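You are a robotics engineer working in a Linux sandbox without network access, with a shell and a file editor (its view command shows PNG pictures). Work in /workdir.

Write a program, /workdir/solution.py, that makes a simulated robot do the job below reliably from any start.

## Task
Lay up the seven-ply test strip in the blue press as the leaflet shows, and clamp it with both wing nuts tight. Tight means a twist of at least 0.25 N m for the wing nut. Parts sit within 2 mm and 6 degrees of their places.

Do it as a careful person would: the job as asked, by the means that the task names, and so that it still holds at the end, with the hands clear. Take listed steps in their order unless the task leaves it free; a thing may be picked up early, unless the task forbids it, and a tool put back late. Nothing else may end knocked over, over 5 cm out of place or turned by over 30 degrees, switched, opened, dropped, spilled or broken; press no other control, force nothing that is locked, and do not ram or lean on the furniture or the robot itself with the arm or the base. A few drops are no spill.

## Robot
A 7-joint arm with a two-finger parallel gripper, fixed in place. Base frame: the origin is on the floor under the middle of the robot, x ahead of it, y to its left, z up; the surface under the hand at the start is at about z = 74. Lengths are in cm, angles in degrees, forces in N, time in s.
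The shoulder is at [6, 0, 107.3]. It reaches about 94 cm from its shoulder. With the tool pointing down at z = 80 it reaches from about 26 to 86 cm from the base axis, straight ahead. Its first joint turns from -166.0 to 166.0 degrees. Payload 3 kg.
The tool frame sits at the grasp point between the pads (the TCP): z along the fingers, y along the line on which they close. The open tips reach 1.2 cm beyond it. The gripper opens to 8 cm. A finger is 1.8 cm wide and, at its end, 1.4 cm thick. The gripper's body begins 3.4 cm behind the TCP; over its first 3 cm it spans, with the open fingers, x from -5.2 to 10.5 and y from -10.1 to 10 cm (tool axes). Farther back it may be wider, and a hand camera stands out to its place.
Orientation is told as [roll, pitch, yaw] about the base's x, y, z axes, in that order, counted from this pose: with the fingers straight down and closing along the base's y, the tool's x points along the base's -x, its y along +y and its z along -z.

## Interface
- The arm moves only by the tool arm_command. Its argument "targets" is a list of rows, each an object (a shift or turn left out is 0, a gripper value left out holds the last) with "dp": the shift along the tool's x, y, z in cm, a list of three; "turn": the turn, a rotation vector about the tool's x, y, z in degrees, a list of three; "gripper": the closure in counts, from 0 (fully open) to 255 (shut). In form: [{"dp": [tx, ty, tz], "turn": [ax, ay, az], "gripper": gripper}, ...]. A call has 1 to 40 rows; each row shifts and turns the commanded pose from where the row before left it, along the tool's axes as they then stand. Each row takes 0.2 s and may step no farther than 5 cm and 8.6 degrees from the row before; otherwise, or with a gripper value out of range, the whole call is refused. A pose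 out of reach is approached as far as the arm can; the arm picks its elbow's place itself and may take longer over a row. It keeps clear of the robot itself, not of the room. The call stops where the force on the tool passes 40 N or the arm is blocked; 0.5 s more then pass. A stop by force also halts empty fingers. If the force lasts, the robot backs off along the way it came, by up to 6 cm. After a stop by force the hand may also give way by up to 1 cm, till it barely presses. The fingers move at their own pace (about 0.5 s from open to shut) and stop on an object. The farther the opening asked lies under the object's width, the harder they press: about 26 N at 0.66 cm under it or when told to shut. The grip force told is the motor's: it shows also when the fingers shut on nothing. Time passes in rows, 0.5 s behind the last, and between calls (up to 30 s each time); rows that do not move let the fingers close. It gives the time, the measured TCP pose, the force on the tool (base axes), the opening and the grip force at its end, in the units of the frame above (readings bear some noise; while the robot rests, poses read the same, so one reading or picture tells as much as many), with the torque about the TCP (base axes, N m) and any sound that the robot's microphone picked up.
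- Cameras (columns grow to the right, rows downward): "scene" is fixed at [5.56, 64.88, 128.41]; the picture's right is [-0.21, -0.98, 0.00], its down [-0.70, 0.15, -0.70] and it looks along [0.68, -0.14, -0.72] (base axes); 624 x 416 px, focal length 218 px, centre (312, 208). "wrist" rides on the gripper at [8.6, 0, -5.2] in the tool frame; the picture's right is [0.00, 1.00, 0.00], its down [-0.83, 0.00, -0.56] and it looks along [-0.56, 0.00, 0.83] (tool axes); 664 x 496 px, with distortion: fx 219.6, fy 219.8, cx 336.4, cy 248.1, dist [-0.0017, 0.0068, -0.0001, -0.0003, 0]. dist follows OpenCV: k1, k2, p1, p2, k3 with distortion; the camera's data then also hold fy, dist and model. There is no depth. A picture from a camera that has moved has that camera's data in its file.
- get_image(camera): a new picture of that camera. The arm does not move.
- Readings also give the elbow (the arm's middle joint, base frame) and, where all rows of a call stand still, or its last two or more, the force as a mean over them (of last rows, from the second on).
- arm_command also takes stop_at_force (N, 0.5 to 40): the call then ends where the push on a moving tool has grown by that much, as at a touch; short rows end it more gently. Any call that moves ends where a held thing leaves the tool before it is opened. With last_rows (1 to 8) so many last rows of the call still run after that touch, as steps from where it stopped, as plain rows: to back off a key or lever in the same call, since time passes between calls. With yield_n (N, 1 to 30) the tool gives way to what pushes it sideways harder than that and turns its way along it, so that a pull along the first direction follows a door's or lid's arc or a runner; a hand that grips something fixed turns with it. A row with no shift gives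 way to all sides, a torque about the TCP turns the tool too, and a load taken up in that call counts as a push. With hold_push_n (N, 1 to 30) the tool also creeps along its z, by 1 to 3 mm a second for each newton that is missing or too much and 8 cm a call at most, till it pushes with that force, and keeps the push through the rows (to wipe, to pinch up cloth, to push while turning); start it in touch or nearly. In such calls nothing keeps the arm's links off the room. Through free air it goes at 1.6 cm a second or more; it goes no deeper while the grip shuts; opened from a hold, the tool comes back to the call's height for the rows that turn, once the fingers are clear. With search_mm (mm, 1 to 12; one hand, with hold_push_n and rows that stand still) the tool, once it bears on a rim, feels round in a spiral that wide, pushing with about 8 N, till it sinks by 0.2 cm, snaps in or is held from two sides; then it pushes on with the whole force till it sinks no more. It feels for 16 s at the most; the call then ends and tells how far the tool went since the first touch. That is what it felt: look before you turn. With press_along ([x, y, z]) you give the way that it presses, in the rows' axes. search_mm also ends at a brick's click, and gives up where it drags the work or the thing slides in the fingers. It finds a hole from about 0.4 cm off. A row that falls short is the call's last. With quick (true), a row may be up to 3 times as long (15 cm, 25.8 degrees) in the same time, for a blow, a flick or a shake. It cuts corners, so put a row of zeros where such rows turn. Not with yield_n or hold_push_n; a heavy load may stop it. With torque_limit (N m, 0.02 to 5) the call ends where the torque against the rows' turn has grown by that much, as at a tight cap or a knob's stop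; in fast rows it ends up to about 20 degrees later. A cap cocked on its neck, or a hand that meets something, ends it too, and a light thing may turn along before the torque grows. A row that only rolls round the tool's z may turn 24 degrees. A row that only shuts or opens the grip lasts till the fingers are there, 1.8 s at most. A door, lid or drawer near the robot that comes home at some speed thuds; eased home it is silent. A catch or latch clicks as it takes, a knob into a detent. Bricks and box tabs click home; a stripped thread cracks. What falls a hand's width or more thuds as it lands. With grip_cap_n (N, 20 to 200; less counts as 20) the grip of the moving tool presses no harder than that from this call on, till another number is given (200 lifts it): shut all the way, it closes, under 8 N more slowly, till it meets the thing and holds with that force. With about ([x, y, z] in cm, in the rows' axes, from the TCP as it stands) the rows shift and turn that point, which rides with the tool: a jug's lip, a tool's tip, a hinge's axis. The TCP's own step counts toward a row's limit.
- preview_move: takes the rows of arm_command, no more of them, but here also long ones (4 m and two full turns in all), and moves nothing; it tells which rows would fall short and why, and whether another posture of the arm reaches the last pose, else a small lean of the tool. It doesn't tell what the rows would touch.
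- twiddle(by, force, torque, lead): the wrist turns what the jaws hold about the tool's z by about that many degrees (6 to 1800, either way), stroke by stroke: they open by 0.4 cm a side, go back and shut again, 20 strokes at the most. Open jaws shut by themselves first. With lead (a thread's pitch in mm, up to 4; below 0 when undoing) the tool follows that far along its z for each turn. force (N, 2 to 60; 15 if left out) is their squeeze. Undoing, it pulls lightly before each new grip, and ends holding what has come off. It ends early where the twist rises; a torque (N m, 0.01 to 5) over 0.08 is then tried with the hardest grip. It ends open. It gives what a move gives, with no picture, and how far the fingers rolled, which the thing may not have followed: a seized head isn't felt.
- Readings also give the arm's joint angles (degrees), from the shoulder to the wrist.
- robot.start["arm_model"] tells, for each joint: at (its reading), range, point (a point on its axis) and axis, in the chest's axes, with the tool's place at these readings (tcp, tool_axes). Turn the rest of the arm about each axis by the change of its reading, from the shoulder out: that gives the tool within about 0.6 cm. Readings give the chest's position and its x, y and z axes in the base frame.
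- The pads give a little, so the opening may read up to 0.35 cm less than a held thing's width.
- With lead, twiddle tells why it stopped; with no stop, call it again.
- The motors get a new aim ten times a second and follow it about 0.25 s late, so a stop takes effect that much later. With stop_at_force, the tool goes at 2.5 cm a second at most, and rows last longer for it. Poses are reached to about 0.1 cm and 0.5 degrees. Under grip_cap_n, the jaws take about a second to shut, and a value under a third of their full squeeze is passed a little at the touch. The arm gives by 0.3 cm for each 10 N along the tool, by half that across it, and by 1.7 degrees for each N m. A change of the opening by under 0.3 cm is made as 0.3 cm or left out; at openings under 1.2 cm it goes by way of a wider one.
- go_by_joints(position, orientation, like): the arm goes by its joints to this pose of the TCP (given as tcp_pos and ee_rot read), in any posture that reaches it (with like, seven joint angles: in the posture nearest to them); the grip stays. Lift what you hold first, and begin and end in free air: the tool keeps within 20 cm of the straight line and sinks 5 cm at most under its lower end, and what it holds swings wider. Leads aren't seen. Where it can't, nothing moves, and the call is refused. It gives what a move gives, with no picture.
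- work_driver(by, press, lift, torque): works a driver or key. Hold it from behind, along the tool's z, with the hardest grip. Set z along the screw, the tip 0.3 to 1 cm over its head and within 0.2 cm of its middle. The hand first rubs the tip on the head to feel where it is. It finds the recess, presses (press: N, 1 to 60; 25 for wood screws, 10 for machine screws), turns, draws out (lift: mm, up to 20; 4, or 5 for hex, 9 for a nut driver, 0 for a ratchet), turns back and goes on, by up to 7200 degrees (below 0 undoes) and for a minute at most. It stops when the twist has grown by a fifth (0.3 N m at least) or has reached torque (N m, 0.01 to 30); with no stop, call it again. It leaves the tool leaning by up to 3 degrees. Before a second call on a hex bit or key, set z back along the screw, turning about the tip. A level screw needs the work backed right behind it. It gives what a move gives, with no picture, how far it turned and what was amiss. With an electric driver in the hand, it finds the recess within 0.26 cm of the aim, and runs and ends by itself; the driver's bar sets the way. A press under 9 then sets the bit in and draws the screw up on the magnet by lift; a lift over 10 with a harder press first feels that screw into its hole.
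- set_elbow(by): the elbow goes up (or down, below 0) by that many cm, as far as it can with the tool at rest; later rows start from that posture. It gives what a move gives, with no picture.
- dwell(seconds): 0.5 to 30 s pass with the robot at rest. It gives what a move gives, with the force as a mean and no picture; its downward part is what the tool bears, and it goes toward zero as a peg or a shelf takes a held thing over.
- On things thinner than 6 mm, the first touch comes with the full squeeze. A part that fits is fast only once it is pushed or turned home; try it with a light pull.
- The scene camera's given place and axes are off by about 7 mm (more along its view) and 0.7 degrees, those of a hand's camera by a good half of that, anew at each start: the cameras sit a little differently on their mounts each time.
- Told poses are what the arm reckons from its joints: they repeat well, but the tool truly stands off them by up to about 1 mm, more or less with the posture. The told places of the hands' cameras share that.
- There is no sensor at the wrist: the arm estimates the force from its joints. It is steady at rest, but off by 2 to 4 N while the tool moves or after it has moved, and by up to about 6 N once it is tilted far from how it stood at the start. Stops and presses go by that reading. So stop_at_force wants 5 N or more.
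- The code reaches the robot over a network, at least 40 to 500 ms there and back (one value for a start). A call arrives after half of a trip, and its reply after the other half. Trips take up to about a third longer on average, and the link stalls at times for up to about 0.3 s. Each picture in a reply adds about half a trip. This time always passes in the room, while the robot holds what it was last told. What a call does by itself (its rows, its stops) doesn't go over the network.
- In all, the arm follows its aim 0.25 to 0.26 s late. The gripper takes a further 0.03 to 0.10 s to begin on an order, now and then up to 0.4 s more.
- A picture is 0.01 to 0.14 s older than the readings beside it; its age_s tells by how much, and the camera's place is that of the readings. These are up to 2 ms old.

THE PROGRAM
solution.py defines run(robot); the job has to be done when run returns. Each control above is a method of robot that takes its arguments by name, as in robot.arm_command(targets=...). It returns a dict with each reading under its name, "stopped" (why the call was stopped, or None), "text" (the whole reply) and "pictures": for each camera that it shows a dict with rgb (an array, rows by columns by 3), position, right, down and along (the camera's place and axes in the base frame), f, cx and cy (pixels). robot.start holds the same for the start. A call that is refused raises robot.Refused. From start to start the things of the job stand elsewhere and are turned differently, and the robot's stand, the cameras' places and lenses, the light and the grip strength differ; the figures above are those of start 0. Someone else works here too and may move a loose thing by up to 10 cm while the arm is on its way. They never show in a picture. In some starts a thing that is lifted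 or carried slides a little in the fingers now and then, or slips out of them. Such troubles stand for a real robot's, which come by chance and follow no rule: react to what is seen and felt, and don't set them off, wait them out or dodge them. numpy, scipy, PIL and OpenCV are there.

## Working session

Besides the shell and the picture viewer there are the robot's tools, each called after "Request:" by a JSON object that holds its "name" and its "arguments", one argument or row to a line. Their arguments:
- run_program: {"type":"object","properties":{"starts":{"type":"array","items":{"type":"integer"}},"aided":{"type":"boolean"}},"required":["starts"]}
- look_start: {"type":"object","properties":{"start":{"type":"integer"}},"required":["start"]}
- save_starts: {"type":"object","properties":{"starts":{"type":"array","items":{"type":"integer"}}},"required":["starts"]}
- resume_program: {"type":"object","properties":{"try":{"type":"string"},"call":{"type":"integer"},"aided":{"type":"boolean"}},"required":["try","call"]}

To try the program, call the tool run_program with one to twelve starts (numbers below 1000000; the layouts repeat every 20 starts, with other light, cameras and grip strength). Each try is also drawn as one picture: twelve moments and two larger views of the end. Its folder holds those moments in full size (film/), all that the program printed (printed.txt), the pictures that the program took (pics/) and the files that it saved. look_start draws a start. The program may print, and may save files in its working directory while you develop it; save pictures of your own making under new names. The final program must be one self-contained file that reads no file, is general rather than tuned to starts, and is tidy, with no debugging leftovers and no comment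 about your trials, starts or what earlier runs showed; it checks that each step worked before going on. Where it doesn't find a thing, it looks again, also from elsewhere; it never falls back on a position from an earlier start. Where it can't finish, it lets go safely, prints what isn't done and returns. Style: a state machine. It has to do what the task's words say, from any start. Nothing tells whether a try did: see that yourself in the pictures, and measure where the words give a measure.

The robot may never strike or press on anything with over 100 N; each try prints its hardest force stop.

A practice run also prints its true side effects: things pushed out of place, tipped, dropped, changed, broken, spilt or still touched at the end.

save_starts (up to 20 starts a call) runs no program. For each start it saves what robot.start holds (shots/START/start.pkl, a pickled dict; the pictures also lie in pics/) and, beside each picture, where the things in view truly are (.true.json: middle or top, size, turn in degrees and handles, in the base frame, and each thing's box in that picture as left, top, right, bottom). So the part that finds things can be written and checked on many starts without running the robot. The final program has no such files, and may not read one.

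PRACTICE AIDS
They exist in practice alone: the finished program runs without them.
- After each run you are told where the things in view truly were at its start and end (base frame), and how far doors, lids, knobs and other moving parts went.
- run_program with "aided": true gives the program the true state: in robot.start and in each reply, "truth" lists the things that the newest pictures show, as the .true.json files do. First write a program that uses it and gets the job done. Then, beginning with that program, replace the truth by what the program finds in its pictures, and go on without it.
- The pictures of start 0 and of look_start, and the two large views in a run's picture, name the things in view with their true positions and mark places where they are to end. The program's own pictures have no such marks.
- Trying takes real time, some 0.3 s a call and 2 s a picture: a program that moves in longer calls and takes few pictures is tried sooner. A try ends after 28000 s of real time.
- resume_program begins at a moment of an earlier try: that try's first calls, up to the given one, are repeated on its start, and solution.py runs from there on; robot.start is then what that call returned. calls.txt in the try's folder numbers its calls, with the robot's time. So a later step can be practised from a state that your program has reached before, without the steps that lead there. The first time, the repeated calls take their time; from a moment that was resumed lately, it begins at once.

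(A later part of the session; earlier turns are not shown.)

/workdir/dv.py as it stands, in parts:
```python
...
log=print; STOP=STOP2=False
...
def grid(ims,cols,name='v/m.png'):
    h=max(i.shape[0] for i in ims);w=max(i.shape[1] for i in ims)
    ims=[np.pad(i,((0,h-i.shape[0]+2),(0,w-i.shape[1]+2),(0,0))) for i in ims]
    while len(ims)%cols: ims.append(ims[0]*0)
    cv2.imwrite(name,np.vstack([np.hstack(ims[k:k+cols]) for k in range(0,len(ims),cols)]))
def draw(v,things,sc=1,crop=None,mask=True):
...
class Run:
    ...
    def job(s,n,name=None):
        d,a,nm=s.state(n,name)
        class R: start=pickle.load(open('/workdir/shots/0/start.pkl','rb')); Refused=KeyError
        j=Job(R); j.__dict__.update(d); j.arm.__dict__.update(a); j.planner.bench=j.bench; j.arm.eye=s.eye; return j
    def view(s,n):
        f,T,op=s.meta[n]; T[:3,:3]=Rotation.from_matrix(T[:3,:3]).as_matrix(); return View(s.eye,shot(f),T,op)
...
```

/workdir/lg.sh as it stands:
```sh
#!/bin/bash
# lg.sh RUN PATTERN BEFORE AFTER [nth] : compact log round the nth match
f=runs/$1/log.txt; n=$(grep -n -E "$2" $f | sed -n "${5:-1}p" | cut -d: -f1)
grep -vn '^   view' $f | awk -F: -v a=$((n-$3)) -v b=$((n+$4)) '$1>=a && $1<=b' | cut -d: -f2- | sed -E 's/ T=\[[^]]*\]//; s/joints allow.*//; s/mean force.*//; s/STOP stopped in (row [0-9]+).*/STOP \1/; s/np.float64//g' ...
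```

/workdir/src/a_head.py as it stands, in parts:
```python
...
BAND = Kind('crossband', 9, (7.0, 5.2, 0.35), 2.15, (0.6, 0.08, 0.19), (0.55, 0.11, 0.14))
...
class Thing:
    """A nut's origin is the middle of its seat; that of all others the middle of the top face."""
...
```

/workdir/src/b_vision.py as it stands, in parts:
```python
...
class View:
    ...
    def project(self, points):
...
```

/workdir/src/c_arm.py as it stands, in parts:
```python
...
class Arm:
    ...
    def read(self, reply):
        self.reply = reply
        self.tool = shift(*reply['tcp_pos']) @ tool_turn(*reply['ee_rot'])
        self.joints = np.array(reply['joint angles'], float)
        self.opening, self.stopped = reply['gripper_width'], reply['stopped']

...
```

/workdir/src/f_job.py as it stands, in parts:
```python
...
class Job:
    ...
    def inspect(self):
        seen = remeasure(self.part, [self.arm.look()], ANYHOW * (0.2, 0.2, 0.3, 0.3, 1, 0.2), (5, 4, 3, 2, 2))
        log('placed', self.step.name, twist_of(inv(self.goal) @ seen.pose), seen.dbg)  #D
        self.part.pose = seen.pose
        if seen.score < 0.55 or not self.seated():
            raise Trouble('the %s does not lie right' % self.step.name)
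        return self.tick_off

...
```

```bash
cd /workdir && W=150 ./lg.sh 021_start14 'lie right' 100 0 | grep -E '^  [a-zA-Z]|STOP|== (lay|butt)' ; cat > t5.py <<'EOF'
from dv import *
ims=[]
for s,k in ((14,0),(3,0),(8,0),(15,0),(10,0),(13,0)):
    r=Run('021_start%d'%s); L=open(r.dir+'/log.txt').read().split('\n')
    i=[i for i,l in enumerate(L) if 'lie right' in l][k]
    n=int(L[i-2].split()[1]); j=r.job(n-1,'inspect'); v=r.view(n)
    c=v.project(j.goal[:3,3]); w=110 if j.part.kind is BAND else 150
    box=(c[0]-w,max(c[1]-w*1.1,0),c[0]+w,max(c[1]-w*1.1,0)+w*2)
    im=draw(v,[Thing(j.part.kind,j.goal)],300//w+0 if w==150 else 3,box,False).copy(); cv2.putText(im,'%d:%d'%(s,n),(4,18),0,.6,(0,255,0),2); ims.append(im)
grid(ims,3)
EOF
python t5.py
```

```text
  locate [  6.34  49.64  76.7    0.03   0.01 139.83] 0.7936507936507936 [(15, 1.0), (21, 0.52), (0, 0), (21, 0.86), (0, 0)]
  locate [  6.04  49.91  76.13  -0.28   0.02 139.79] 1.0 [(30, 1.0), (42, 1.0), (0, 0), (42, 1.0), (0, 0)]
  in hand [-0.13  0.12 -0.03 -0.45  0.03  0.41] 0.93 [(15, 1.0), (2, 1.0), (30, 0.8), (6, 1.0), (0, 0)]
== lay [2 laid] after call 77 t=152 cpu=42
  let go [-0.31 -0.02  1.35  0.1  -0.07  0.09]
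== butt [2 laid] after call 80 t=157 cpu=42
  butted [ 0.23 -0.01  1.39  0.    0.03 -0.41]
  placed crossband 2 of ply 2 [-0.08  0.05 -0.01  0.06  0.13  0.08] [(15, 0.73), (21, 0.81), (0, 0), (21, 0.9), (0, 0)]
  grip crossband 0.03 (array([ 18.15,  49.96,  77.66,   0.01,  -0.01, 139.89]), 6.6)
  locate [ 18.85  49.95  76.95   0.    -0.01 139.61] 0.3333333333333333 [(15, 1.0), (21, 0.0), (0, 0), (21, 0.0), (0, 0)]
  TROUBLE the crossband is not where it was
  spot crossband 0.93 1.00 [ 11.33  56.26  76.12  -1.11  -1.3  140.3 ]
  spot crossband 0.92 1.00 [ 23.74  56.66  76.09  -1.05  -2.58 141.48]
  spot crossband 0.87 1.00 [ 18.4   50.33  76.11  -0.2   -0.58 139.94]
  spot crossband 0.85 1.00 [ 23.74  56.66  76.09  -1.04  -2.59 141.48]
  spot crossband 0.81 1.00 [ 11.33  56.26  76.12  -1.1   -1.29 140.31]
  spot crossband 0.79 1.00 [ 16.67  62.61  76.13  -1.42  -1.02 138.09]
  spot crossband 0.78 1.00 [ 18.4   50.33  76.11  -0.2   -0.58 139.94]
  spot crossband 0.75 1.00 [ 11.33  56.26  76.12  -1.1   -1.29 140.31]
  grip crossband 0.03 (array([ 18.4 ,  50.33,  76.41,  -0.2 ,  -0.58, 139.94]), 6.6)
  locate [ 18.45  50.32  76.17  -0.19  -0.56 139.99] 1.0 [(15, 1.0), (21, 1.0), (0, 0), (21, 1.0), (0, 0)]
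  locate [ 18.43  50.34  76.13  -0.22   0.28 140.02] 1.0 [(30, 1.0), (42, 1.0), (0, 0), (42, 1.0), (0, 0)]
  in hand [-0.08 -0.06 -0.08 -0.33 -0.32  0.03] 0.98 [(15, 1.0), (5, 1.0), (30, 0.93), (4, 1.0), (0, 0)]
== lay [3 laid] after call 107 t=210 cpu=52
  let go [  -7.03   -0.02    1.4    -0.35    0.16 -179.98]
== butt [3 laid] after call 109 t=214 cpu=52
  butted [  -7.23   -0.02    1.38   -0.19    0.16 -179.88]
  placed crossband 3 of ply 2 [-0.03 -0.04 -0.    0.    0.07  0.1 ] [(15, 0.07), (21, 0.81), (0, 0), (21, 0.71), (0, 0)]
  TROUBLE the crossband 3 of ply 2 does not lie right
```

View /workdir/v/m.png

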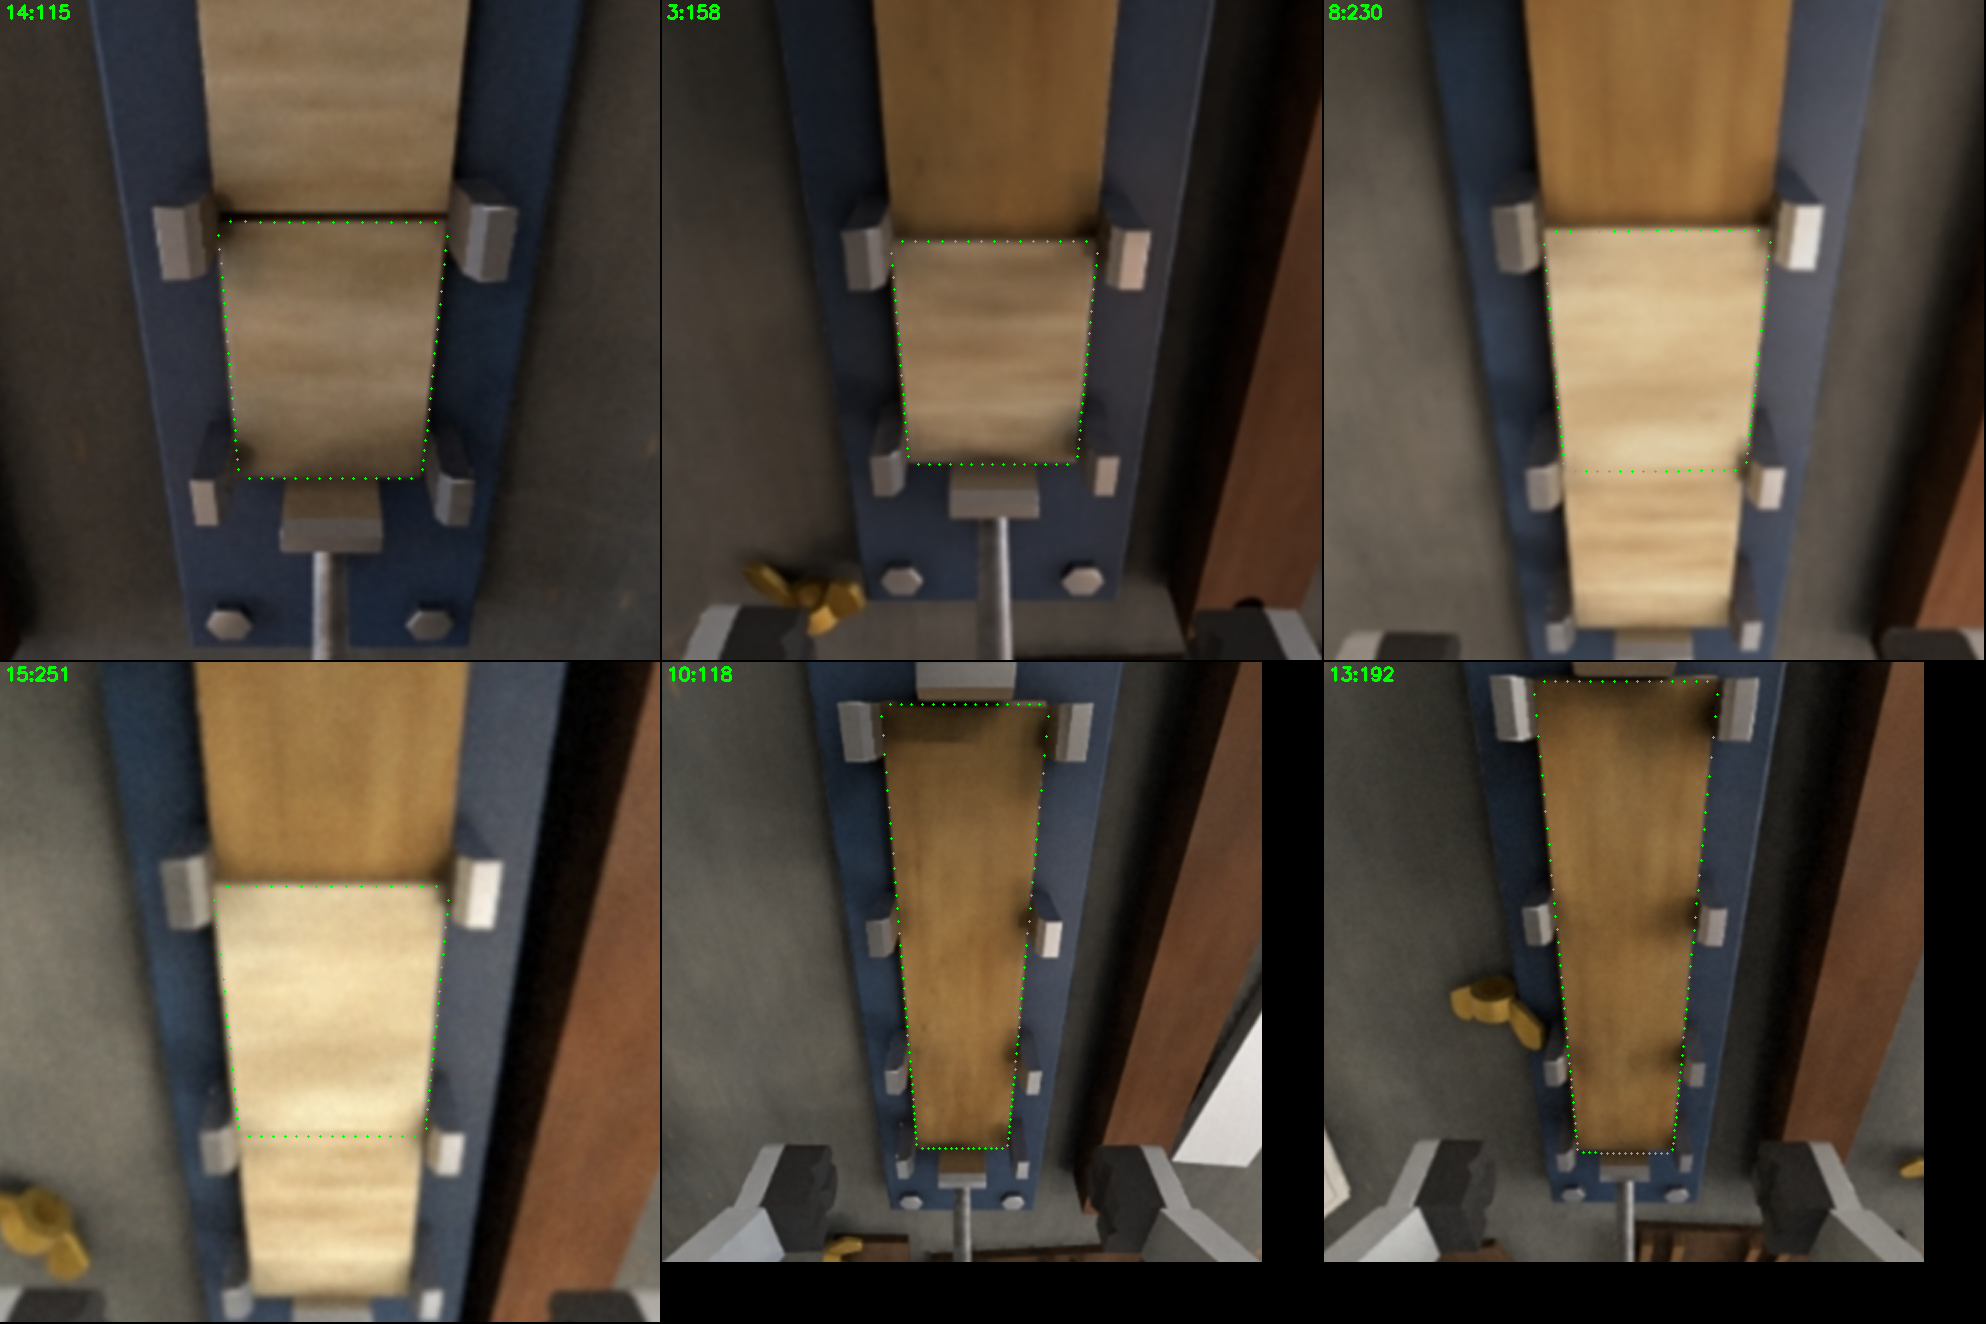

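```bash
cd /workdir && echo 2; grep -E '^  (stock|nut|spot wing)' runs/021_start2/log.txt | cut -c1-110 | head -14; grep -E '^  stock' runs/021_start2/log.txt | grep -o "('wing[^)]*)"; echo 7;  grep -E '^  (nut|spot wing)' runs/021_start7/log.txt | cut -c1-130 | head -16; grep -E '^  stock' runs/021_start7/log.txt | grep -o "('wing[^)]*)"; echo 15; W=140 ./lg.sh 021_start15 'not go in' 8 20 | grep -vE '^=='; echo 11;  W=140 ./lg.sh 021_start11 'no clear' 6 3
```

```text
2
  spot wing nut 0.33 0.85 [37.29 66.36 74.94 83.83 42.15 16.6 ]
  spot wing nut 0.32 0.87 [45.36 63.   74.9  51.1  95.49 87.64]
  spot wing nut 0.14 0.26 [ 66.52  14.47  76.09 102.02  64.53  51.89]
  spot wing nut 0.13 0.40 [ 86.63  19.84  75.8   83.24 -72.19 -47.84]
  stock [('cross', [20.7, 65.1, 76.1]), ('cross', [21.3, 52.7, 76.1]), ('cross', [15.4, 46.8, 76.1]), ('press'
  nut [37.31 66.22 74.88 79.72 40.67 18.  ] tilt 89.00702665206641 [38.05 65.28 74.9 ] 0.8862192106896317
  nut [ 41.11  22.87  74.15 -15.19  21.31  55.34] tilt 25.141372845262016 [41.33 23.33 75.24] 0.41388069862488
  spot wing nut 0.24 0.92 [  41.85   22.69   75.25   47.25 -131.17  -75.87]
  spot wing nut 0.22 0.52 [ 41.78  23.49  74.34  11.73 -25.51  26.35]
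  spot wing nut 0.19 0.30 [ 41.48  23.02  75.51  25.06 -12.53 120.63]
  spot wing nut 0.18 0.35 [40.3  22.79 75.33  9.13 13.77 60.72]
  spot wing nut 0.17 0.17 [ 42.42  21.67  78.17 -10.2    2.    45.03]
  spot wing nut 0.16 0.15 [ 39.76  22.33  77.37 -10.74   9.98 121.87]
  spot wing nut 0.15 0.91 [  41.87   22.7    75.24   46.95 -130.14  -76.2 ]
('wing ', [46.4, 63.6, 74.8])
('wing ', [38.0, 65.4, 74.9])
7
  spot wing nut 0.23 0.60 [ 5.3  72.45 74.76 71.61 18.32 41.41]
  spot wing nut 0.20 0.90 [-5.18 64.28 74.84 81.07 45.14 23.7 ]
  spot wing nut 0.14 0.38 [ 84.02  20.85  76.54  89.8  -66.64 -46.35]
  spot wing nut 0.14 0.33 [  74.94   24.8    76.74   -1.72 -144.63  -84.92]
  spot wing nut 0.18 0.87 [  6.43  71.87  75.21  68.67 -68.92 -62.8 ]
  nut [-4.98 64.27 74.87 85.44 29.5  28.59] tilt 89.15411032310331 [-4.26 63.31 74.88] 0.9109820225629577
  nut [ 62.5    8.7   74.94   6.05   7.63 121.01] tilt 8.022437985639614 [62.65  8.76 76.13] 0.39467032096759974
  spot wing nut 0.25 0.48 [ 62.35   8.46  75.02  11.8   20.93 118.11]
  spot wing nut 0.23 0.45 [ 62.32   8.41  75.12  11.34  23.   117.46]
  spot wing nut 0.22 0.37 [ 62.22   8.29  75.79  -3.74  22.64 108.55]
  spot wing nut 0.19 0.27 [ 61.1    8.11  78.49  12.89  17.63 125.29]
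  spot wing nut 0.18 0.20 [ 60.22   8.25  80.22   4.55  14.42 118.02]
  spot wing nut 0.17 0.29 [ 62.51   7.13  77.72  -4.09  20.3  117.15]
  spot wing nut 0.16 0.22 [ 62.39   6.46  79.42   1.86  19.85 121.33]
  spot wing nut 0.15 0.18 [ 59.38   8.11  82.   -16.57  32.16  94.84]
  spot wing nut 0.15 0.82 [  6.14  72.01  74.75  70.05 -70.24 -63.66]
('wing ', [-4.3, 63.4, 74.8])
('wing ', [5.2, 71.8, 75.2])
15
   #44 go_ t=113 p=[42.59, 40.3, 87.58] r=[0.4, 0.0, 135.1] F=[1.9, -1.1, -2.2] w=5.12 g=21  
  in hand [ 0.   -0.06  0.01  0.06 -0.05 -0.06] 0.97 [(0, 0), (20, 0.95), (0, 0), (20, 1.0), (0, 0)]
   #46 arm t=115 p=[42.62, 40.26, 80.68] r=[0.3, 0.0, 135.1] F=[1.9, -1.8, -1.5] w=5.12 g=21  
   #47 arm t=117 p=[42.6, 40.23, 77.57] r=[0.4, -0.1, 135.1] F=[1.5, -4.5, 9.3] w=5.12 g=21  
  let go [-0.02 -0.01  1.4   0.2  -0.16  0.05]
  TROUBLE the face veneer of ply 1 does not go in
   #48 dwe t=118 p=[42.61, 40.22, 77.57] r=[0.4, -0.1, 135.1] F=[1.3, -4.5, 9.1] w=5.12 g=20  
   #49 arm t=120 p=[42.55, 40.18, 87.56] r=[0.4, 0.0, 135.1] F=[2.7, 1.0, -2.2] w=5.12 g=21  
   #50 go_ t=122 p=[42.56, 40.19, 87.55] r=[0.4, 0.0, 135.1] F=[2.7, 1.0, -1.9] w=5.12 g=21  
  in hand [ 0.04 -0.06 -0.01  0.06 -7.99  0.04] 0.95 [(0, 0), (19, 0.95), (0, 0), (18, 0.94), (0, 0)]
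   #52 go_ t=124 p=[42.56, 40.23, 87.61] r=[0.0, 7.9, 135.0] F=[2.3, -0.2, -1.4] w=5.12 g=21  
  in hand [ 0.   -0.05 -0.01  0.04 -0.28  0.02] 0.95 [(0, 0), (19, 0.95), (0, 0), (18, 0.94), (0, 0)]
   #54 arm t=125 p=[42.52, 40.31, 80.86] r=[0.3, 8.1, 135.0] F=[1.5, -1.7, -0.1] w=5.12 g=21  
   #55 arm t=128 p=[42.58, 40.22, 77.55] r=[0.1, 8.4, 134.9] F=[0.0, -2.9, 7.6] w=5.15 g=21  
  let go [-0.05  0.01  1.4  -0.1   0.06 -0.17]
  TROUBLE the face veneer of ply 1 does not go in
   #56 dwe t=129 p=[42.59, 40.24, 77.55] r=[0.1, 8.4, 135.0] F=[0.2, -2.4, 7.6] w=5.15 g=21  
   #57 arm t=131 p=[42.53, 40.24, 87.62] r=[0.1, 8.5, 135.0] F=[3.0, -0.1, -0.6] w=5.15 g=21  
11
   #382 arm t=607 p=[35.97, 46.94, 84.83] r=[-0.1, 0.6, -15.4] F=[-1.3, -1.1, 0.5] w=3.04 g=0  
   #383 arm t=608 p=[35.85, 46.93, 87.63] r=[-0.1, 0.6, -15.3] F=[-0.4, -2.0, -1.5] w=3.04 g=0  
== tick_off [17 laid] after call 383 t=608 cpu=80
== choose [18 laid] after call 383 t=608 cpu=80
== examine [18 laid] after call 383 t=608 cpu=80
   #384 arm t=610 p=[35.96, 46.91, 87.61] r=[-0.1, 0.6, -14.9] F=[-0.8, -1.6, -0.1] w=8.02 g=0  
  TROUBLE there is no clear way
== recover [18 laid] after call 384 t=610 cpu=80
   #385 dwe t=611 p=[35.96, 46.91, 87.61] r=[-0.1, 0.6, -14.9] F=[-0.8, -1.7, -0.1] w=8.02 g=0  
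== search [18 laid] after call 385 t=611 cpu=80
```

```bash
cd /workdir && wc -l src/*.py && cat src/a_head.py
```

```text
  157 src/a_head.py
  368 src/b_vision.py
  203 src/c_arm.py
  151 src/d_bench.py
  185 src/e_plan.py
  536 src/f_job.py
   71 src/z_debug.py
 1671 total
"""Lay up a seven-ply test strip in the press and clamp it with two wing nuts.

Lengths are in cm, angles in degrees, and poses are 4 x 4 matrices in the base frame.
"""
from collections import namedtuple
from contextlib import suppress
from copy import copy
from functools import lru_cache
from itertools import product

import cv2
import numpy as np
from scipy.spatial.transform import Rotation

# ---------------------------------------------------------------- the things of the job

TABLE = 74.0

# size: length, width, thickness.  top: usual height of the top face over the bench.
# tint and spread: log brightness, log red/green and log green/blue against the bench.
Kind = namedtuple('Kind', 'name count size top tint spread')
PRESS = Kind('press', 1, (37.0, 10.0, 1.8), 1.8, (-0.5, -0.27, -0.34), (1.2, 0.24, 0.24))
FACE = Kind('face veneer', 2, (21.0, 5.2, 0.3), 2.1, (-0.4, 0.58, 0.25), (0.9, 0.16, 0.16))
CORE = Kind('core veneer', 2, (21.0, 5.2, 0.3), 2.1, (0.15, 0.24, 0.48), (0.7, 0.11, 0.16))
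BAND = Kind('crossband', 9, (7.0, 5.2, 0.35), 2.15, (0.6, 0.08, 0.19), (0.55, 0.11, 0.14))
PLATE = Kind('pressure plate', 1, (21.0, 5.2, 1.0), 1.0, (0.55, 0.0, -0.03), (0.8, 0.09, 0.11))
BEAM = Kind('clamp beam', 1, (32.0, 4.0, 3.0), 3.0, (-0.4, 0.38, 0.33), (0.8, 0.11, 0.15))
BOARD = Kind('nut board', 1, (24.0, 6.0, 0.8), 0.8, (-0.55, 0.28, 0.26), (0.8, 0.14, 0.18))
WASHER = Kind('washer', 2, (2.8, 2.8, 0.4), 2.0, (0.2, 0.01, -0.01), (0.9, 0.11, 0.14))
NUT = Kind('wing nut', 2, (5.4, 2.0, 2.6), 1.0, (0.0, 0.28, 1.0), (1.3, 0.22, 0.42))
LEAFLET = Kind('leaflet', 1, (42.0, 29.0, 0.3), 0.0, (0.65, 0.04, 0.06), (0.45, 0.1, 0.13))
BLOCKS = (PRESS, FACE, CORE, BAND, PLATE, BEAM, BOARD)

STUD_X, STUD_TOP, GUIDE_TOP, PITCH = 13.8, 7.6, 3.05, 0.15
HUB_RADIUS, HUB_HEIGHT, WING_THICKNESS, NUT_SPAN = 0.98, 1.17, 0.4, 5.3
WING = ((0.9, 0.08), (2.6, 1.17), (2.67, 2.13), (2.36, 2.5), (1.8, 2.5), (0.72, 1.17))
LEAFLET_SLOPE = 62.0

# ---------------------------------------------------------------- geometry

DOWN = np.diag([-1.0, 1.0, -1.0, 1.0])
inv = np.linalg.inv
norm = np.linalg.norm


def shift(x=0.0, y=0.0, z=0.0):
    pose = np.eye(4)
    pose[:3, 3] = x, y, z
    return pose


def turn(x=0.0, y=0.0, z=0.0):
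    """The rotation by a rotation vector."""
    pose = np.eye(4)
    pose[:3, :3] = cv2.Rodrigues(np.radians([x, y, z]))[0]
    return pose


def tool_turn(roll=0.0, pitch=0.0, yaw=0.0):
    """The tool's axes for an orientation as the robot tells it."""
    return turn(z=yaw) @ turn(y=pitch) @ turn(x=roll) @ DOWN


def twist_of(pose):
    return np.r_[pose[:3, 3], Rotation.from_matrix(pose[:3, :3]).as_rotvec(degrees=True)]


def pose_of(twist):
    return shift(*twist[:3]) @ turn(*twist[3:])


def apply(pose, points):
    return np.asarray(points, float) @ pose[:3, :3].T + pose[:3, 3]


def heading(vector):
    return np.degrees(np.arctan2(vector[1], vector[0]))


def tilt(pose):
    return np.degrees(np.arccos(np.clip(pose[2, 2], -1, 1)))


def apart(pose, other):
    """The level distance between two poses."""
    return norm(pose[:2, 3] - other[:2, 3])


def circle(count):
    angles = np.arange(count) * 2 * np.pi / count
    return np.c_[np.cos(angles), np.sin(angles), np.zeros(count)]


def lattice(xs, ys, zs):
    return np.array(list(product(xs, ys, zs)), float)


def level(pose, height):
    """The pose laid flat at a height."""
    return shift(*pose[:2, 3], height) @ turn(z=heading(pose[:3, 0]))


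def screwed(pose, stud, angle):
    """The pose carried down a stud's thread by an angle."""
    return stud @ shift(z=-PITCH * angle / 360) @ turn(z=-angle) @ inv(stud) @ pose


def differs(pose, other, distance, angle):
    twist = twist_of(inv(pose) @ other)
    return norm(twist[:3]) > distance or norm(twist[3:]) > angle


def solids(kind):
    """A thing's convex pieces, as point sets in its own frame."""
    if kind is NUT:
        ring = circle(16) * HUB_RADIUS
        wing = np.array([(x, y * WING_THICKNESS / 2, z) for x, z in WING for y in (-1, 1)])
        return np.vstack([ring, ring + (0, 0, HUB_HEIGHT)]), wing, wing * (-1, 1, 1)
    rim = outline(kind)[0][::2] * (1, 1, 0)
    return np.vstack([rim, rim - (0, 0, kind.size[2])]),


@lru_cache(None)
def outline(kind):
    """Points on the edges of the top face, their outward normals, and the side that each lies on."""
    length, width, _ = kind.size
    edges, bevel = [], 0.15 * (kind in (PRESS, BEAM))
    for side, normal in enumerate(circle(4)):
        if kind is WASHER:
            edges += [(way * length / 2, way, side) for way in circle(40)[10 * side:10 * side + 10]]
        else:
            out, half = (width / 2, length / 2) if side % 2 else (length / 2, width / 2)
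            edges += [(normal * out + np.cross((0, 0, along), normal) - (0, 0, bevel), normal, side)
                      for along in np.linspace(0.3 - half, half - 0.3, int(min(half * 6, 40)))]
    for x, radius in {BEAM: ((STUD_X, 0.575), (-STUD_X, 0.575)), WASHER: ((0, 0.53),)}.get(kind, ()):
        edges += [(way * radius + (x, 0, 0), -way, 4) for way in circle(16)]
    return tuple(np.array(column) for column in zip(*edges))


class Thing:
    """A nut's origin is the middle of its seat; that of all others the middle of the top face."""

    astray = examined = shifted = held = False
    tint = None

    def __init__(self, kind, pose, score=0.0):
        self.kind, self.pose = kind, pose
        self.score = self.weakest = score

    @property
    def middle(self):
        return apply(self.pose, (0, 0, 1.2 if self.kind is NUT else 0))

    @property
    def confirmed(self):
        return self.score > 0.6 and self.weakest > 0.25
```

```bash
cd /workdir && cat src/b_vision.py | head -520
```

```text
# ---------------------------------------------------------------- seeing

ON_BENCH = np.array([1.0, 1.0, 0.03, 0.1, 0.1, 5.0])
ANYHOW = np.array([1.0, 1.0, 0.4, 3.0, 2.0, 5.0])
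FALLEN = np.array([2.0, 2.0, 2.0, 20.0, 12.0, 12.0])
IN_HAND = np.array([0.4, 0.06, 0.2, 0.4, 3.0, 0.5])
MOUNT = np.array([0.25, 0.25, 0.25, 0.3, 0.3, 0.3])


def finger_corners(opening, side):
    """The pad and the shank of one finger, in the tool frame."""
    pad = [(x, y, z) for x in (-0.9, 0.9) for y, z in ((0, 1.2), (1.4, 1.2), (0, -0.9), (1.6, -0.9))]
    shank = [(x, y, z) for x in (-1.05, 1.05) for y, z in ((0.1, -0.7), (1.6, -0.7), (0.3, -3.5), (3.0, -3.5))]
    return [(np.array(part) + (0, opening / 2, 0)) * (1, side, 1) for part in (pad, shank)]


class Eye:
    """What is learnt about the wrist camera: its true seat on the mount and its colour cast."""

    def __init__(self):
        self.seat = np.eye(4)
        self.grey = np.array([np.log(105), 0.05, 0.1])

    def balance(self, views):
        """Take the commonest dull colour on the bench as grey."""
        spots = np.vstack([circle(180) * radius + (0, 0, TABLE) for radius in range(50, 86, 2)])
        tints = np.vstack([view.sample(view.logs, view.project(spots))[view.sees(spots)] for view in views])
        grey = self.grey
        for width in (2, 1.5, 1, 1, 1):
            weights = np.exp(-0.5 * (((tints - grey) / (0.25, 0.04, 0.05) / width) ** 2).sum(1))
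            grey = weights @ tints / weights.sum()
        self.grey[1:] = grey[1:]

    def likeness(self, logs, kind, tint=None):
        tint = self.grey + kind.tint if tint is None else tint
        distance = ((logs - tint.astype(np.float32)) / np.float32(kind.spread)) ** 2
        return 1 / (1 + distance.sum(-1) ** 3)


class View:
    """One picture of the wrist camera, with the hand's own outline masked out."""

    def __init__(self, eye, shot, tool, opening):
        self.eye, self.tool = eye, tool
        self.lens = shot['f'], shot.get('fy', shot['f']), shot['cx'] - 0.5, shot['cy'] - 0.5
        self.distortion = shot.get('dist', np.zeros(5))
        self.told = shift(*shot['position'])
        axes = np.array([shot['right'], shot['down'], shot['along']], float).T
        self.told[:3, :3] = Rotation.from_matrix(axes).as_matrix()
        self.rgb = cv2.GaussianBlur(np.asarray(shot['rgb'], np.float32), (0, 0), 0.6)
        red, green, blue = np.moveaxis(np.log(self.rgb + 4), 2, 0)
        self.logs = np.dstack([green, red - green, green - blue])
        self.logs[self.rgb[..., 1] > 245, 1:] = eye.grey[1:]
        hidden = np.zeros(green.shape, np.uint8)
        hidden[int(0.86 * len(hidden)):] = 1
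        for part in finger_corners(opening, 1) + finger_corners(opening, -1):
            cv2.fillConvexPoly(hidden, cv2.convexHull(self.project(apply(tool, part)).astype(np.int32)), 1)
        self.clear = 1 - cv2.dilate(hidden, np.ones((15, 15), np.uint8)).astype(np.float32)
        self.clear[:3] = self.clear[:, :3] = self.clear[:, -3:] = 0

    @property
    def pose(self):
        return self.told @ self.eye.seat

    def project(self, points):
        pose = self.pose
        local = (points - pose[:3, 3]) @ pose[:3, :3]
        x, y = np.moveaxis(local[..., :2] / np.maximum(local[..., 2:], 0.01), -1, 0)
        k1, k2, p1, p2 = self.distortion[:4]
        square = np.minimum(x * x + y * y, 5)
        gain = 1 + k1 * square + k2 * square * square
        fx, fy, cx, cy = self.lens
        far = square >= 5
        return np.stack([cx + fx * (x * gain + ~far * 2 * p1 * x * y + p2 * (square + 2 * x * x * ~far)),
                         cy + fy * (y * gain + ~far * 2 * p2 * x * y + p1 * (square + 2 * y * y * ~far))], -1)

    @staticmethod
    def sample(image, pixels, how=cv2.INTER_LINEAR):
        grid = np.clip(pixels, -50, 2000).astype(np.float32).reshape(len(pixels), -1, 2)
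        return cv2.remap(image, grid, None, how).reshape(pixels.shape[:-1] + image.shape[2:])

    def sees(self, points):
        return self.sample(self.clear, self.project(points)) > 0.99

    def tint_of(self, thing):
        """The colour that the thing's top face has in this light."""
        rim, normals, sides = outline(thing.kind)
        points = apply(thing.pose, (rim - 0.5 * normals)[sides < 4])
        points = points[self.sees(points)]
        return np.median(self.sample(self.logs, self.project(points)), 0) if len(points) > 3 else None

    def plan(self, middle, span, step, height):
        """The picture redrawn as a plan of one level: tints, visibility and each cell's place."""
        line = np.arange(-round(span / step), round(span / step) + 1) * step
        places = np.dstack(np.meshgrid(middle[0] + line, middle[1] + line) + (np.full((len(line),) * 2, height),))
        pixels = self.project(places)
        return self.sample(self.logs, pixels), self.sample(self.clear, pixels) > 0.99, places

    def edges(self, thing, reach):
        """Search across the thing's outline: model points, image normals, offsets and sides."""
        rim, normals, sides = outline(thing.kind)
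        camera = apply(inv(thing.pose), self.pose[:3, 3])
        facing = ((camera - rim) * normals).sum(1)
        wall = facing * thing.kind.size[2] * self.lens[0] / ((camera - rim) ** 2).sum(1)
        usable = (wall < 0.7) | ((wall > reach + 2.5) & (thing.kind is not PRESS))
        usable &= norm(camera - rim, axis=1) < 60
        feet = (wall >= 0.7) & (sides < 4) & thing.held
        rim = np.vstack([rim[usable], rim[feet] * (1, 1, -1) - (0, 0, thing.kind.size[2])])
        normals, sides = np.vstack([normals[usable], normals[feet]]), np.r_[sides[usable], sides[feet]]
        if not len(rim):
            return None
        pixels = self.project(apply(thing.pose, rim))
        along = self.project(apply(thing.pose, rim + 0.02 * np.cross((0, 0, 1), normals))) - pixels
        along /= norm(along, axis=1, keepdims=True) + 1e-9
        across = along[:, ::-1] * (1, -1)
        across *= np.sign(((self.project(apply(thing.pose, rim + 0.02 * normals)) - pixels) * across).sum(1))[:, None]
        steps = np.arange(-reach - 1, reach + 1.01, 0.5)
        lines = pixels[:, None] + across[:, None] * steps[:, None]
        visible = self.sample(self.clear, lines).min(1) > 0.99
        profile = sum(self.sample(self.rgb, lines + k * along[:, None], cv2.INTER_CUBIC) for k in (-1, 0, 1)) / 3
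        slope = norm(profile[:, 2:] - profile[:, :-2], axis=2)
        before, peak, after = slope[:, :-2], slope[:, 1:-1], slope[:, 2:]
        inside = self.eye.likeness(self.sample(self.logs, lines[:, 2:-2] - 2.5 * across[:, None]), thing.kind, thing.tint)
        merit = (peak >= before) * (peak >= after) * (peak > 4) * np.sqrt(peak) * inside
        merit = merit * np.exp(-0.5 * (steps[2:-2] / reach) ** 2)
        best = np.arange(len(rim)), merit.argmax(1)
        bend = np.minimum(before[best] - 2 * peak[best] + after[best], -1e-6)
        offsets = steps[2:-2][best[1]] + np.clip(0.25 * (before[best] - after[best]) / bend, -0.5, 0.5)
        offsets[merit[best] < 0.25] = 99
        return rim[visible], across[visible], offsets[visible], sides[visible]


def refine(things, views, freedom, reaches=(8, 6, 4, 3, 2, 2), calibrate=False):
    """Fit the things' outlines to the pictures; a score is the share of outline that is confirmed."""
    eye = views[0].eye
    starts = [thing.pose for thing in things] + [np.eye(4)]
    stiffness = np.r_[np.tile(freedom, len(things)), MOUNT] ** -2.0
    for reach in reaches:
        slopes, offsets, owners = [np.zeros((0, len(stiffness)))], [[]], [np.zeros((0, 2))]
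        for view, (k, thing) in product(views, enumerate(things)):
            found = view.edges(thing, reach)
            if found is None or not len(found[0]):
                continue
            rim, across, offset, sides = found
            points = apply(thing.pose, rim)
            pull = np.stack([((view.project(points + step) - view.project(points)) * across).sum(1) * 100
                             for step in np.eye(3) / 100], 1)
            slope = np.zeros((len(rim), len(stiffness)))
            own = pull @ thing.pose[:3, :3]
            slope[:, 6 * k:6 * k + 6] = np.c_[own, np.radians(np.cross(rim, own))]
            if calibrate:
                own = -pull @ view.pose[:3, :3]
                slope[:, -6:] = np.c_[own, np.radians(np.cross(apply(inv(view.pose), points), own))]
            slopes.append(slope)
            offsets.append(offset)
            owners.append(np.c_[np.full(len(rim), k), sides])
        slopes, offsets, owners = np.vstack(slopes), np.concatenate(offsets), np.vstack(owners)
        poses = [thing.pose for thing in things] + [eye.seat if calibrate else np.eye(4)]
        moved = np.concatenate([twist_of(inv(start) @ pose) for start, pose in zip(starts, poses)])
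        step = np.zeros(len(stiffness))
        for scale in (reach, reach / 2, reach / 3):
            weights = (offsets < 50) / (1 + ((offsets - slopes @ step) / scale) ** 2) ** 2
            step = np.linalg.solve(slopes.T @ (slopes * weights[:, None]) + np.diag(stiffness),
                                   slopes.T @ (weights * offsets) - moved * stiffness)
        for k, thing in enumerate(things):
            thing.pose = thing.pose @ pose_of(step[6 * k:6 * k + 6])
        if calibrate:
            eye.seat = eye.seat @ pose_of(step[-6:])
    confirmed = abs(offsets - slopes @ step) < 1.2
    for k, thing in enumerate(things):
        sides = [confirmed[(owners == (k, side)).all(1)] for side in range(5)]
        shares = [side.mean() for side in sides if len(side) >= 3]
        thing.score = float(np.mean(shares)) if len(shares) >= 3 - thing.held else 0.0
        thing.weakest = min((side.mean() for side in sides[:4] if len(side) >= 8), default=thing.score)
        thing.dbg = [(len(s), round(float(s.mean()), 2) if len(s) else 0) for s in sides]  #D


def slid(image, x, y):
    """The image read at an offset of whole cells."""
    return cv2.warpAffine(image, np.float32([[1, 0, -round(x)], [0, 1, -round(y)]]), image.shape[::-1],
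                          flags=cv2.INTER_NEAREST)


def contrast(one, other):
    return np.minimum(cv2.transform(cv2.absdiff(one, other), np.float32([[3.0, 3.0, 3.0]])), 1)


def peaks(scores, least, gap):
    """The cells where the score is highest within the gap, best first."""
    rows, columns = np.nonzero((scores > least) & (scores >= cv2.dilate(scores, np.ones((gap, gap), np.uint8))))
    return sorted(zip(rows, columns), key=lambda cell: -scores[cell])[:14]


def spot_blocks(view, wanted, middle, span, least=0.33):
    """Rough poses of rectangular things, by their colour and their four sides; wanted are (kind, top) pairs."""
    step, plane = 0.25, TABLE + 2.0
    logs, seen, places = view.plan(middle, span, step, plane)
    camera, size = view.pose[:3, 3], seen.shape
    likeness = {kind: np.where(seen, view.eye.likeness(logs, kind), np.float32(0.5)) for kind, _ in wanted}
    best = [(kind, (camera[2] - plane) / (camera[2] - TABLE - top), np.zeros(size, np.float32), np.zeros(size))
            for kind, top in wanted]
    for angle in range(0, 180, 3):
        spin = cv2.getRotationMatrix2D(((size[0] - 1) / 2,) * 2, angle, 1)
        tints = cv2.warpAffine(logs, spin, size)
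        known = cv2.erode(cv2.warpAffine(seen.astype(np.uint8), spin, size), np.ones((5, 5), np.uint8)) > 0
        steps = [np.where(known, contrast(np.roll(tints, 2, axis), np.roll(tints, -1, axis)), np.float32(0.35))
                 for axis in (0, 1)]
        for kind, scale, scores, angles in best:
            length, width = np.array(kind.size[:2]) * scale / step
            box = int(length / 2 - 1) * 2 + 1, int(width / 2 - 1) * 2 + 1
            long_side, end = cv2.blur(steps[0], (box[0], 1)), cv2.blur(steps[1], (1, box[1]))
            sides = [slid(long_side, 0, 0.5 + width / 2), slid(long_side, 0, 0.5 - width / 2),
                     slid(end, 0.5 + length / 2, 0), slid(end, 0.5 - length / 2, 0)]
            score = cv2.blur(cv2.warpAffine(likeness[kind], spin, size), box)
            score *= sum(sides) / 8 + np.minimum.reduce(sides) / 2
            score = cv2.warpAffine(score, spin, size, flags=cv2.INTER_LINEAR | cv2.WARP_INVERSE_MAP)
            angles[score > scores] = angle
            np.maximum(scores, score, out=scores)
    return [Thing(kind, shift(*(camera + (places[cell] - camera) / scale)) @ turn(z=angles[cell]), scores[cell])
            for kind, scale, scores, angles in best for cell in peaks(scores, least, 25)]


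def spot_washers(view, top, middle, span):
    """Rough poses of washers: grey rings that stand out from their ground and their hole."""
    step = 0.125
    logs, seen, places = view.plan(middle, span, step, TABLE + top)

    def ring(image, radius):
        return [np.roll(image, tuple(np.round(way[:2] * radius / step).astype(int)), (0, 1)) for way in circle(12)]

    face = ring(logs, 1.0)
    mean = sum(face) / len(face)
    scores = sum(ring(view.eye.likeness(logs, WASHER) * seen, 1.0)) / len(face)
    scores *= sum(contrast(mean, ground) for ground in ring(logs, 1.8)) / len(face)
    scores *= contrast(mean, cv2.blur(logs, (3, 3))) * (1 - sum(contrast(mean, part) for part in face) / len(face))
    return [Thing(WASHER, shift(*places[cell]), scores[cell]) for cell in peaks(scores, 0.15, 25)]


def spot_nuts(view, top, middle, span):
    """Rough places of wing nuts: patches of brass of about their size."""
    logs, seen, places = view.plan(middle, span, 0.25, TABLE + top)
    brass = view.eye.likeness(logs, NUT) * seen
    scores = cv2.GaussianBlur(brass, (0, 0), 6) - cv2.GaussianBlur(brass, (0, 0), 16)
    return [Thing(NUT, shift(*places[cell]), scores[cell]) for cell in peaks(scores, 0.07, 17)]


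def spot_leaflet(views, press):
    """The leaflet's foot: a long step from bench to paper behind the press."""
    half = LEAFLET.size[0] / 2
    foot = np.c_[np.linspace(1 - half, half - 1, 12), np.zeros((12, 2))]
    lean = np.radians(LEAFLET_SLOPE)
    rise = np.array([0, -np.cos(lean), np.sin(lean)])
    ends = np.array([(side * (half - 0.6), 0, 0) + rise * up for side in (-1, 1) for up in (2, 5, 8)])
    paper = np.vstack([foot + 0.7 * rise, ends])
    beyond = np.vstack([foot + (0, 0.7, 0), ends + np.sign(ends * (1, 0, 0)) * 1.4])
    places = np.array(list(product(np.arange(-22, 22.1), np.arange(-36, -6, 0.5), [-PRESS.top])))
    best = Thing(LEAFLET, None)
    maps = [view.eye.likeness(view.logs, LEAFLET) * view.clear for view in views]
    for angle in range(-24, 25, 2):
        inner, outer = (apply(press.pose, places[:, None] + apply(turn(z=angle), spots)) for spots in (paper, beyond))
        steps = [view.sample(like, view.project(inner)) * view.sample(view.clear - like, view.project(outer))
                 for view, like in zip(views, maps)]
        scores = np.max(steps, 0).mean(1)
        if scores.max() > best.score:
            best = Thing(LEAFLET, press.pose @ shift(*places[scores.argmax()]) @ turn(z=angle), scores.max())
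    return best


class NutFit:
    """Matches the silhouette of a wing nut with the brass seen round a place."""

    def __init__(self, views, place):
        self.solids = solids(NUT)
        self.patches = []
        for view in views:
            radius = 4.3 * view.lens[0] / norm(view.pose[:3, 3] - place)
            grid = np.array(list(product(np.linspace(-radius, radius, 49), repeat=2)))
            pixels = grid[norm(grid, axis=1) < radius] + view.project(place)
            pixels = pixels[view.sample(view.clear, pixels) > 0.99]
            if len(pixels) > 700:
                pixels = pixels[~self.glare(view, pixels)]
                brass = view.sample(self.brass(view), pixels)
                self.patches.append((view, pixels, brass, max(radius / 24, 1.6)))

    @staticmethod
    def glare(view, pixels):
        """Where a highlight may have bleached the brass."""
        red, green, blue = view.sample(view.rgb, pixels).T
        return (green > 185) & ((green > 240) | (np.log(green / (blue + 1)) > view.eye.grey[2] + 0.1))

    @staticmethod
    def brass(view):
        tint = view.logs - view.eye.grey
        return np.clip((tint[..., 2] - 0.5 * np.maximum(tint[..., 1] - 0.25, 0) - 0.3) / 0.36, 0, 1).astype(np.float32)

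    def drawn(self, pose):
        for view, pixels, brass, blur in self.patches:
            outside = np.inf
            for solid in self.solids:
                hull = cv2.convexHull(view.project(apply(pose, solid)).astype(np.float32))[:, 0]
                normals = (np.roll(hull, -1, 0) - hull)[:, ::-1] * (1, -1)
                normals /= norm(normals, axis=1, keepdims=True) + 1e-9
                outside = np.minimum(outside, (normals @ pixels.T - (normals * hull).sum(1)[:, None]).max(0))
            yield np.clip(0.5 - outside / (2 * blur), 0, 1), brass

    def misfit(self, pose):
        return np.concatenate([model - brass for model, brass in self.drawn(pose)])

    def improve(self, start, freedom, rounds=8):
        """The nut near the start that fits best; its score is the overlap of model and brass."""
        if not self.patches:
            return Thing(NUT, start)
        pose, stiffness = start, np.asarray(freedom, float) ** -2.0
        nudges = np.array([0.03, 0.03, 0.03, 1.0, 1.0, 1.0])
        for _ in range(rounds):
            misfit = self.misfit(pose)
            slopes = np.stack([self.misfit(pose @ pose_of(nudge)) - misfit for nudge in np.diag(nudges)], 1) / nudges
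            step = np.linalg.solve(slopes.T @ slopes + np.diag(stiffness),
                                   -slopes.T @ misfit - stiffness * twist_of(inv(start) @ pose))
            pose = pose @ pose_of(step)
        model, brass = np.hstack(list(self.drawn(pose)))
        return Thing(NUT, pose, np.minimum(model, brass).sum() / (np.maximum(model, brass).sum() + 1e-6))


def fit_nut(views, place):
    """The pose of a wing nut that lies or stands near the place."""
    fit = NutFit(views, place)
    if not fit.patches:
        return Thing(NUT, shift(*place))
    starts = [shift(*place) @ turn(z=yaw) @ turn(x=lying) @ shift(z=-1.25)
              for yaw in range(0, 360, 20) for lying in (0, 90) if lying or yaw < 180]
    starts.sort(key=lambda start: norm(fit.misfit(start)))
    rough = max((fit.improve(start, (1, 0.3, 1, 5, 10, 5), 4) for start in starts[:4]), key=lambda nut: nut.score)
    return fit.improve(rough.pose, (1, 1, 1, 10, 10, 15))


def remeasure(thing, views, freedom, reaches=(8, 6, 4, 3, 2, 2)):
    """The thing as the pictures show it near its known pose."""
    if thing.kind is NUT:
        return NutFit(views, thing.middle).improve(thing.pose, freedom)
    fitted = copy(thing)
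    refine([fitted], views, freedom, reaches)
    return fitted


def fit_held(part, view):
    """The pose of a part in the hand, which may have slid or pivoted between the pads."""
    if part.kind is NUT:
        slid_only, turned = (remeasure(part, [view], (0.1, 0.1, 0.1) + (angle,) * 3) for angle in (0.01, 5))
        return turned if turned.score > slid_only.score + 0.02 else slid_only
    part.held, part.tint = True, view.tint_of(part)
    held, fits = inv(view.tool) @ part.pose, [remeasure(part, [view], IN_HAND, (4, 3, 2, 2))]
    for x, z, pitch in ((0, 0, 0), (0.7, 0, 0), (-0.7, 0, 0), (0, 0.5, 0), (0, 0, 8), (0, 0, -8), (0, 0, 18), (0, 0, -18)):
        if fits[-1].score > 0.88:
            break
        part.pose = view.tool @ shift(x, 0, z) @ turn(y=pitch) @ held
        fits.append(remeasure(part, [view], IN_HAND, (14, 10, 6, 4, 3, 2)))
    return max(fits, key=lambda fit: fit.score + 0.06 * (fit is fits[0]))


def fit_fallen(rough, views):
    """The pose of a part that may lie at any slope."""
    pitch = 12 if rough.kind.size[0] > 10 else 24
    fits = [remeasure(Thing(rough.kind, rough.pose @ turn(*slope, 0)), views, FALLEN, (12, 9, 6, 4, 3, 2))
            for slope in ((0, 0), (28, 0), (-28, 0), (0, pitch), (0, -pitch))]
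    return remeasure(max(fits, key=lambda fit: fit.score + fit.weakest), views, FALLEN)
```

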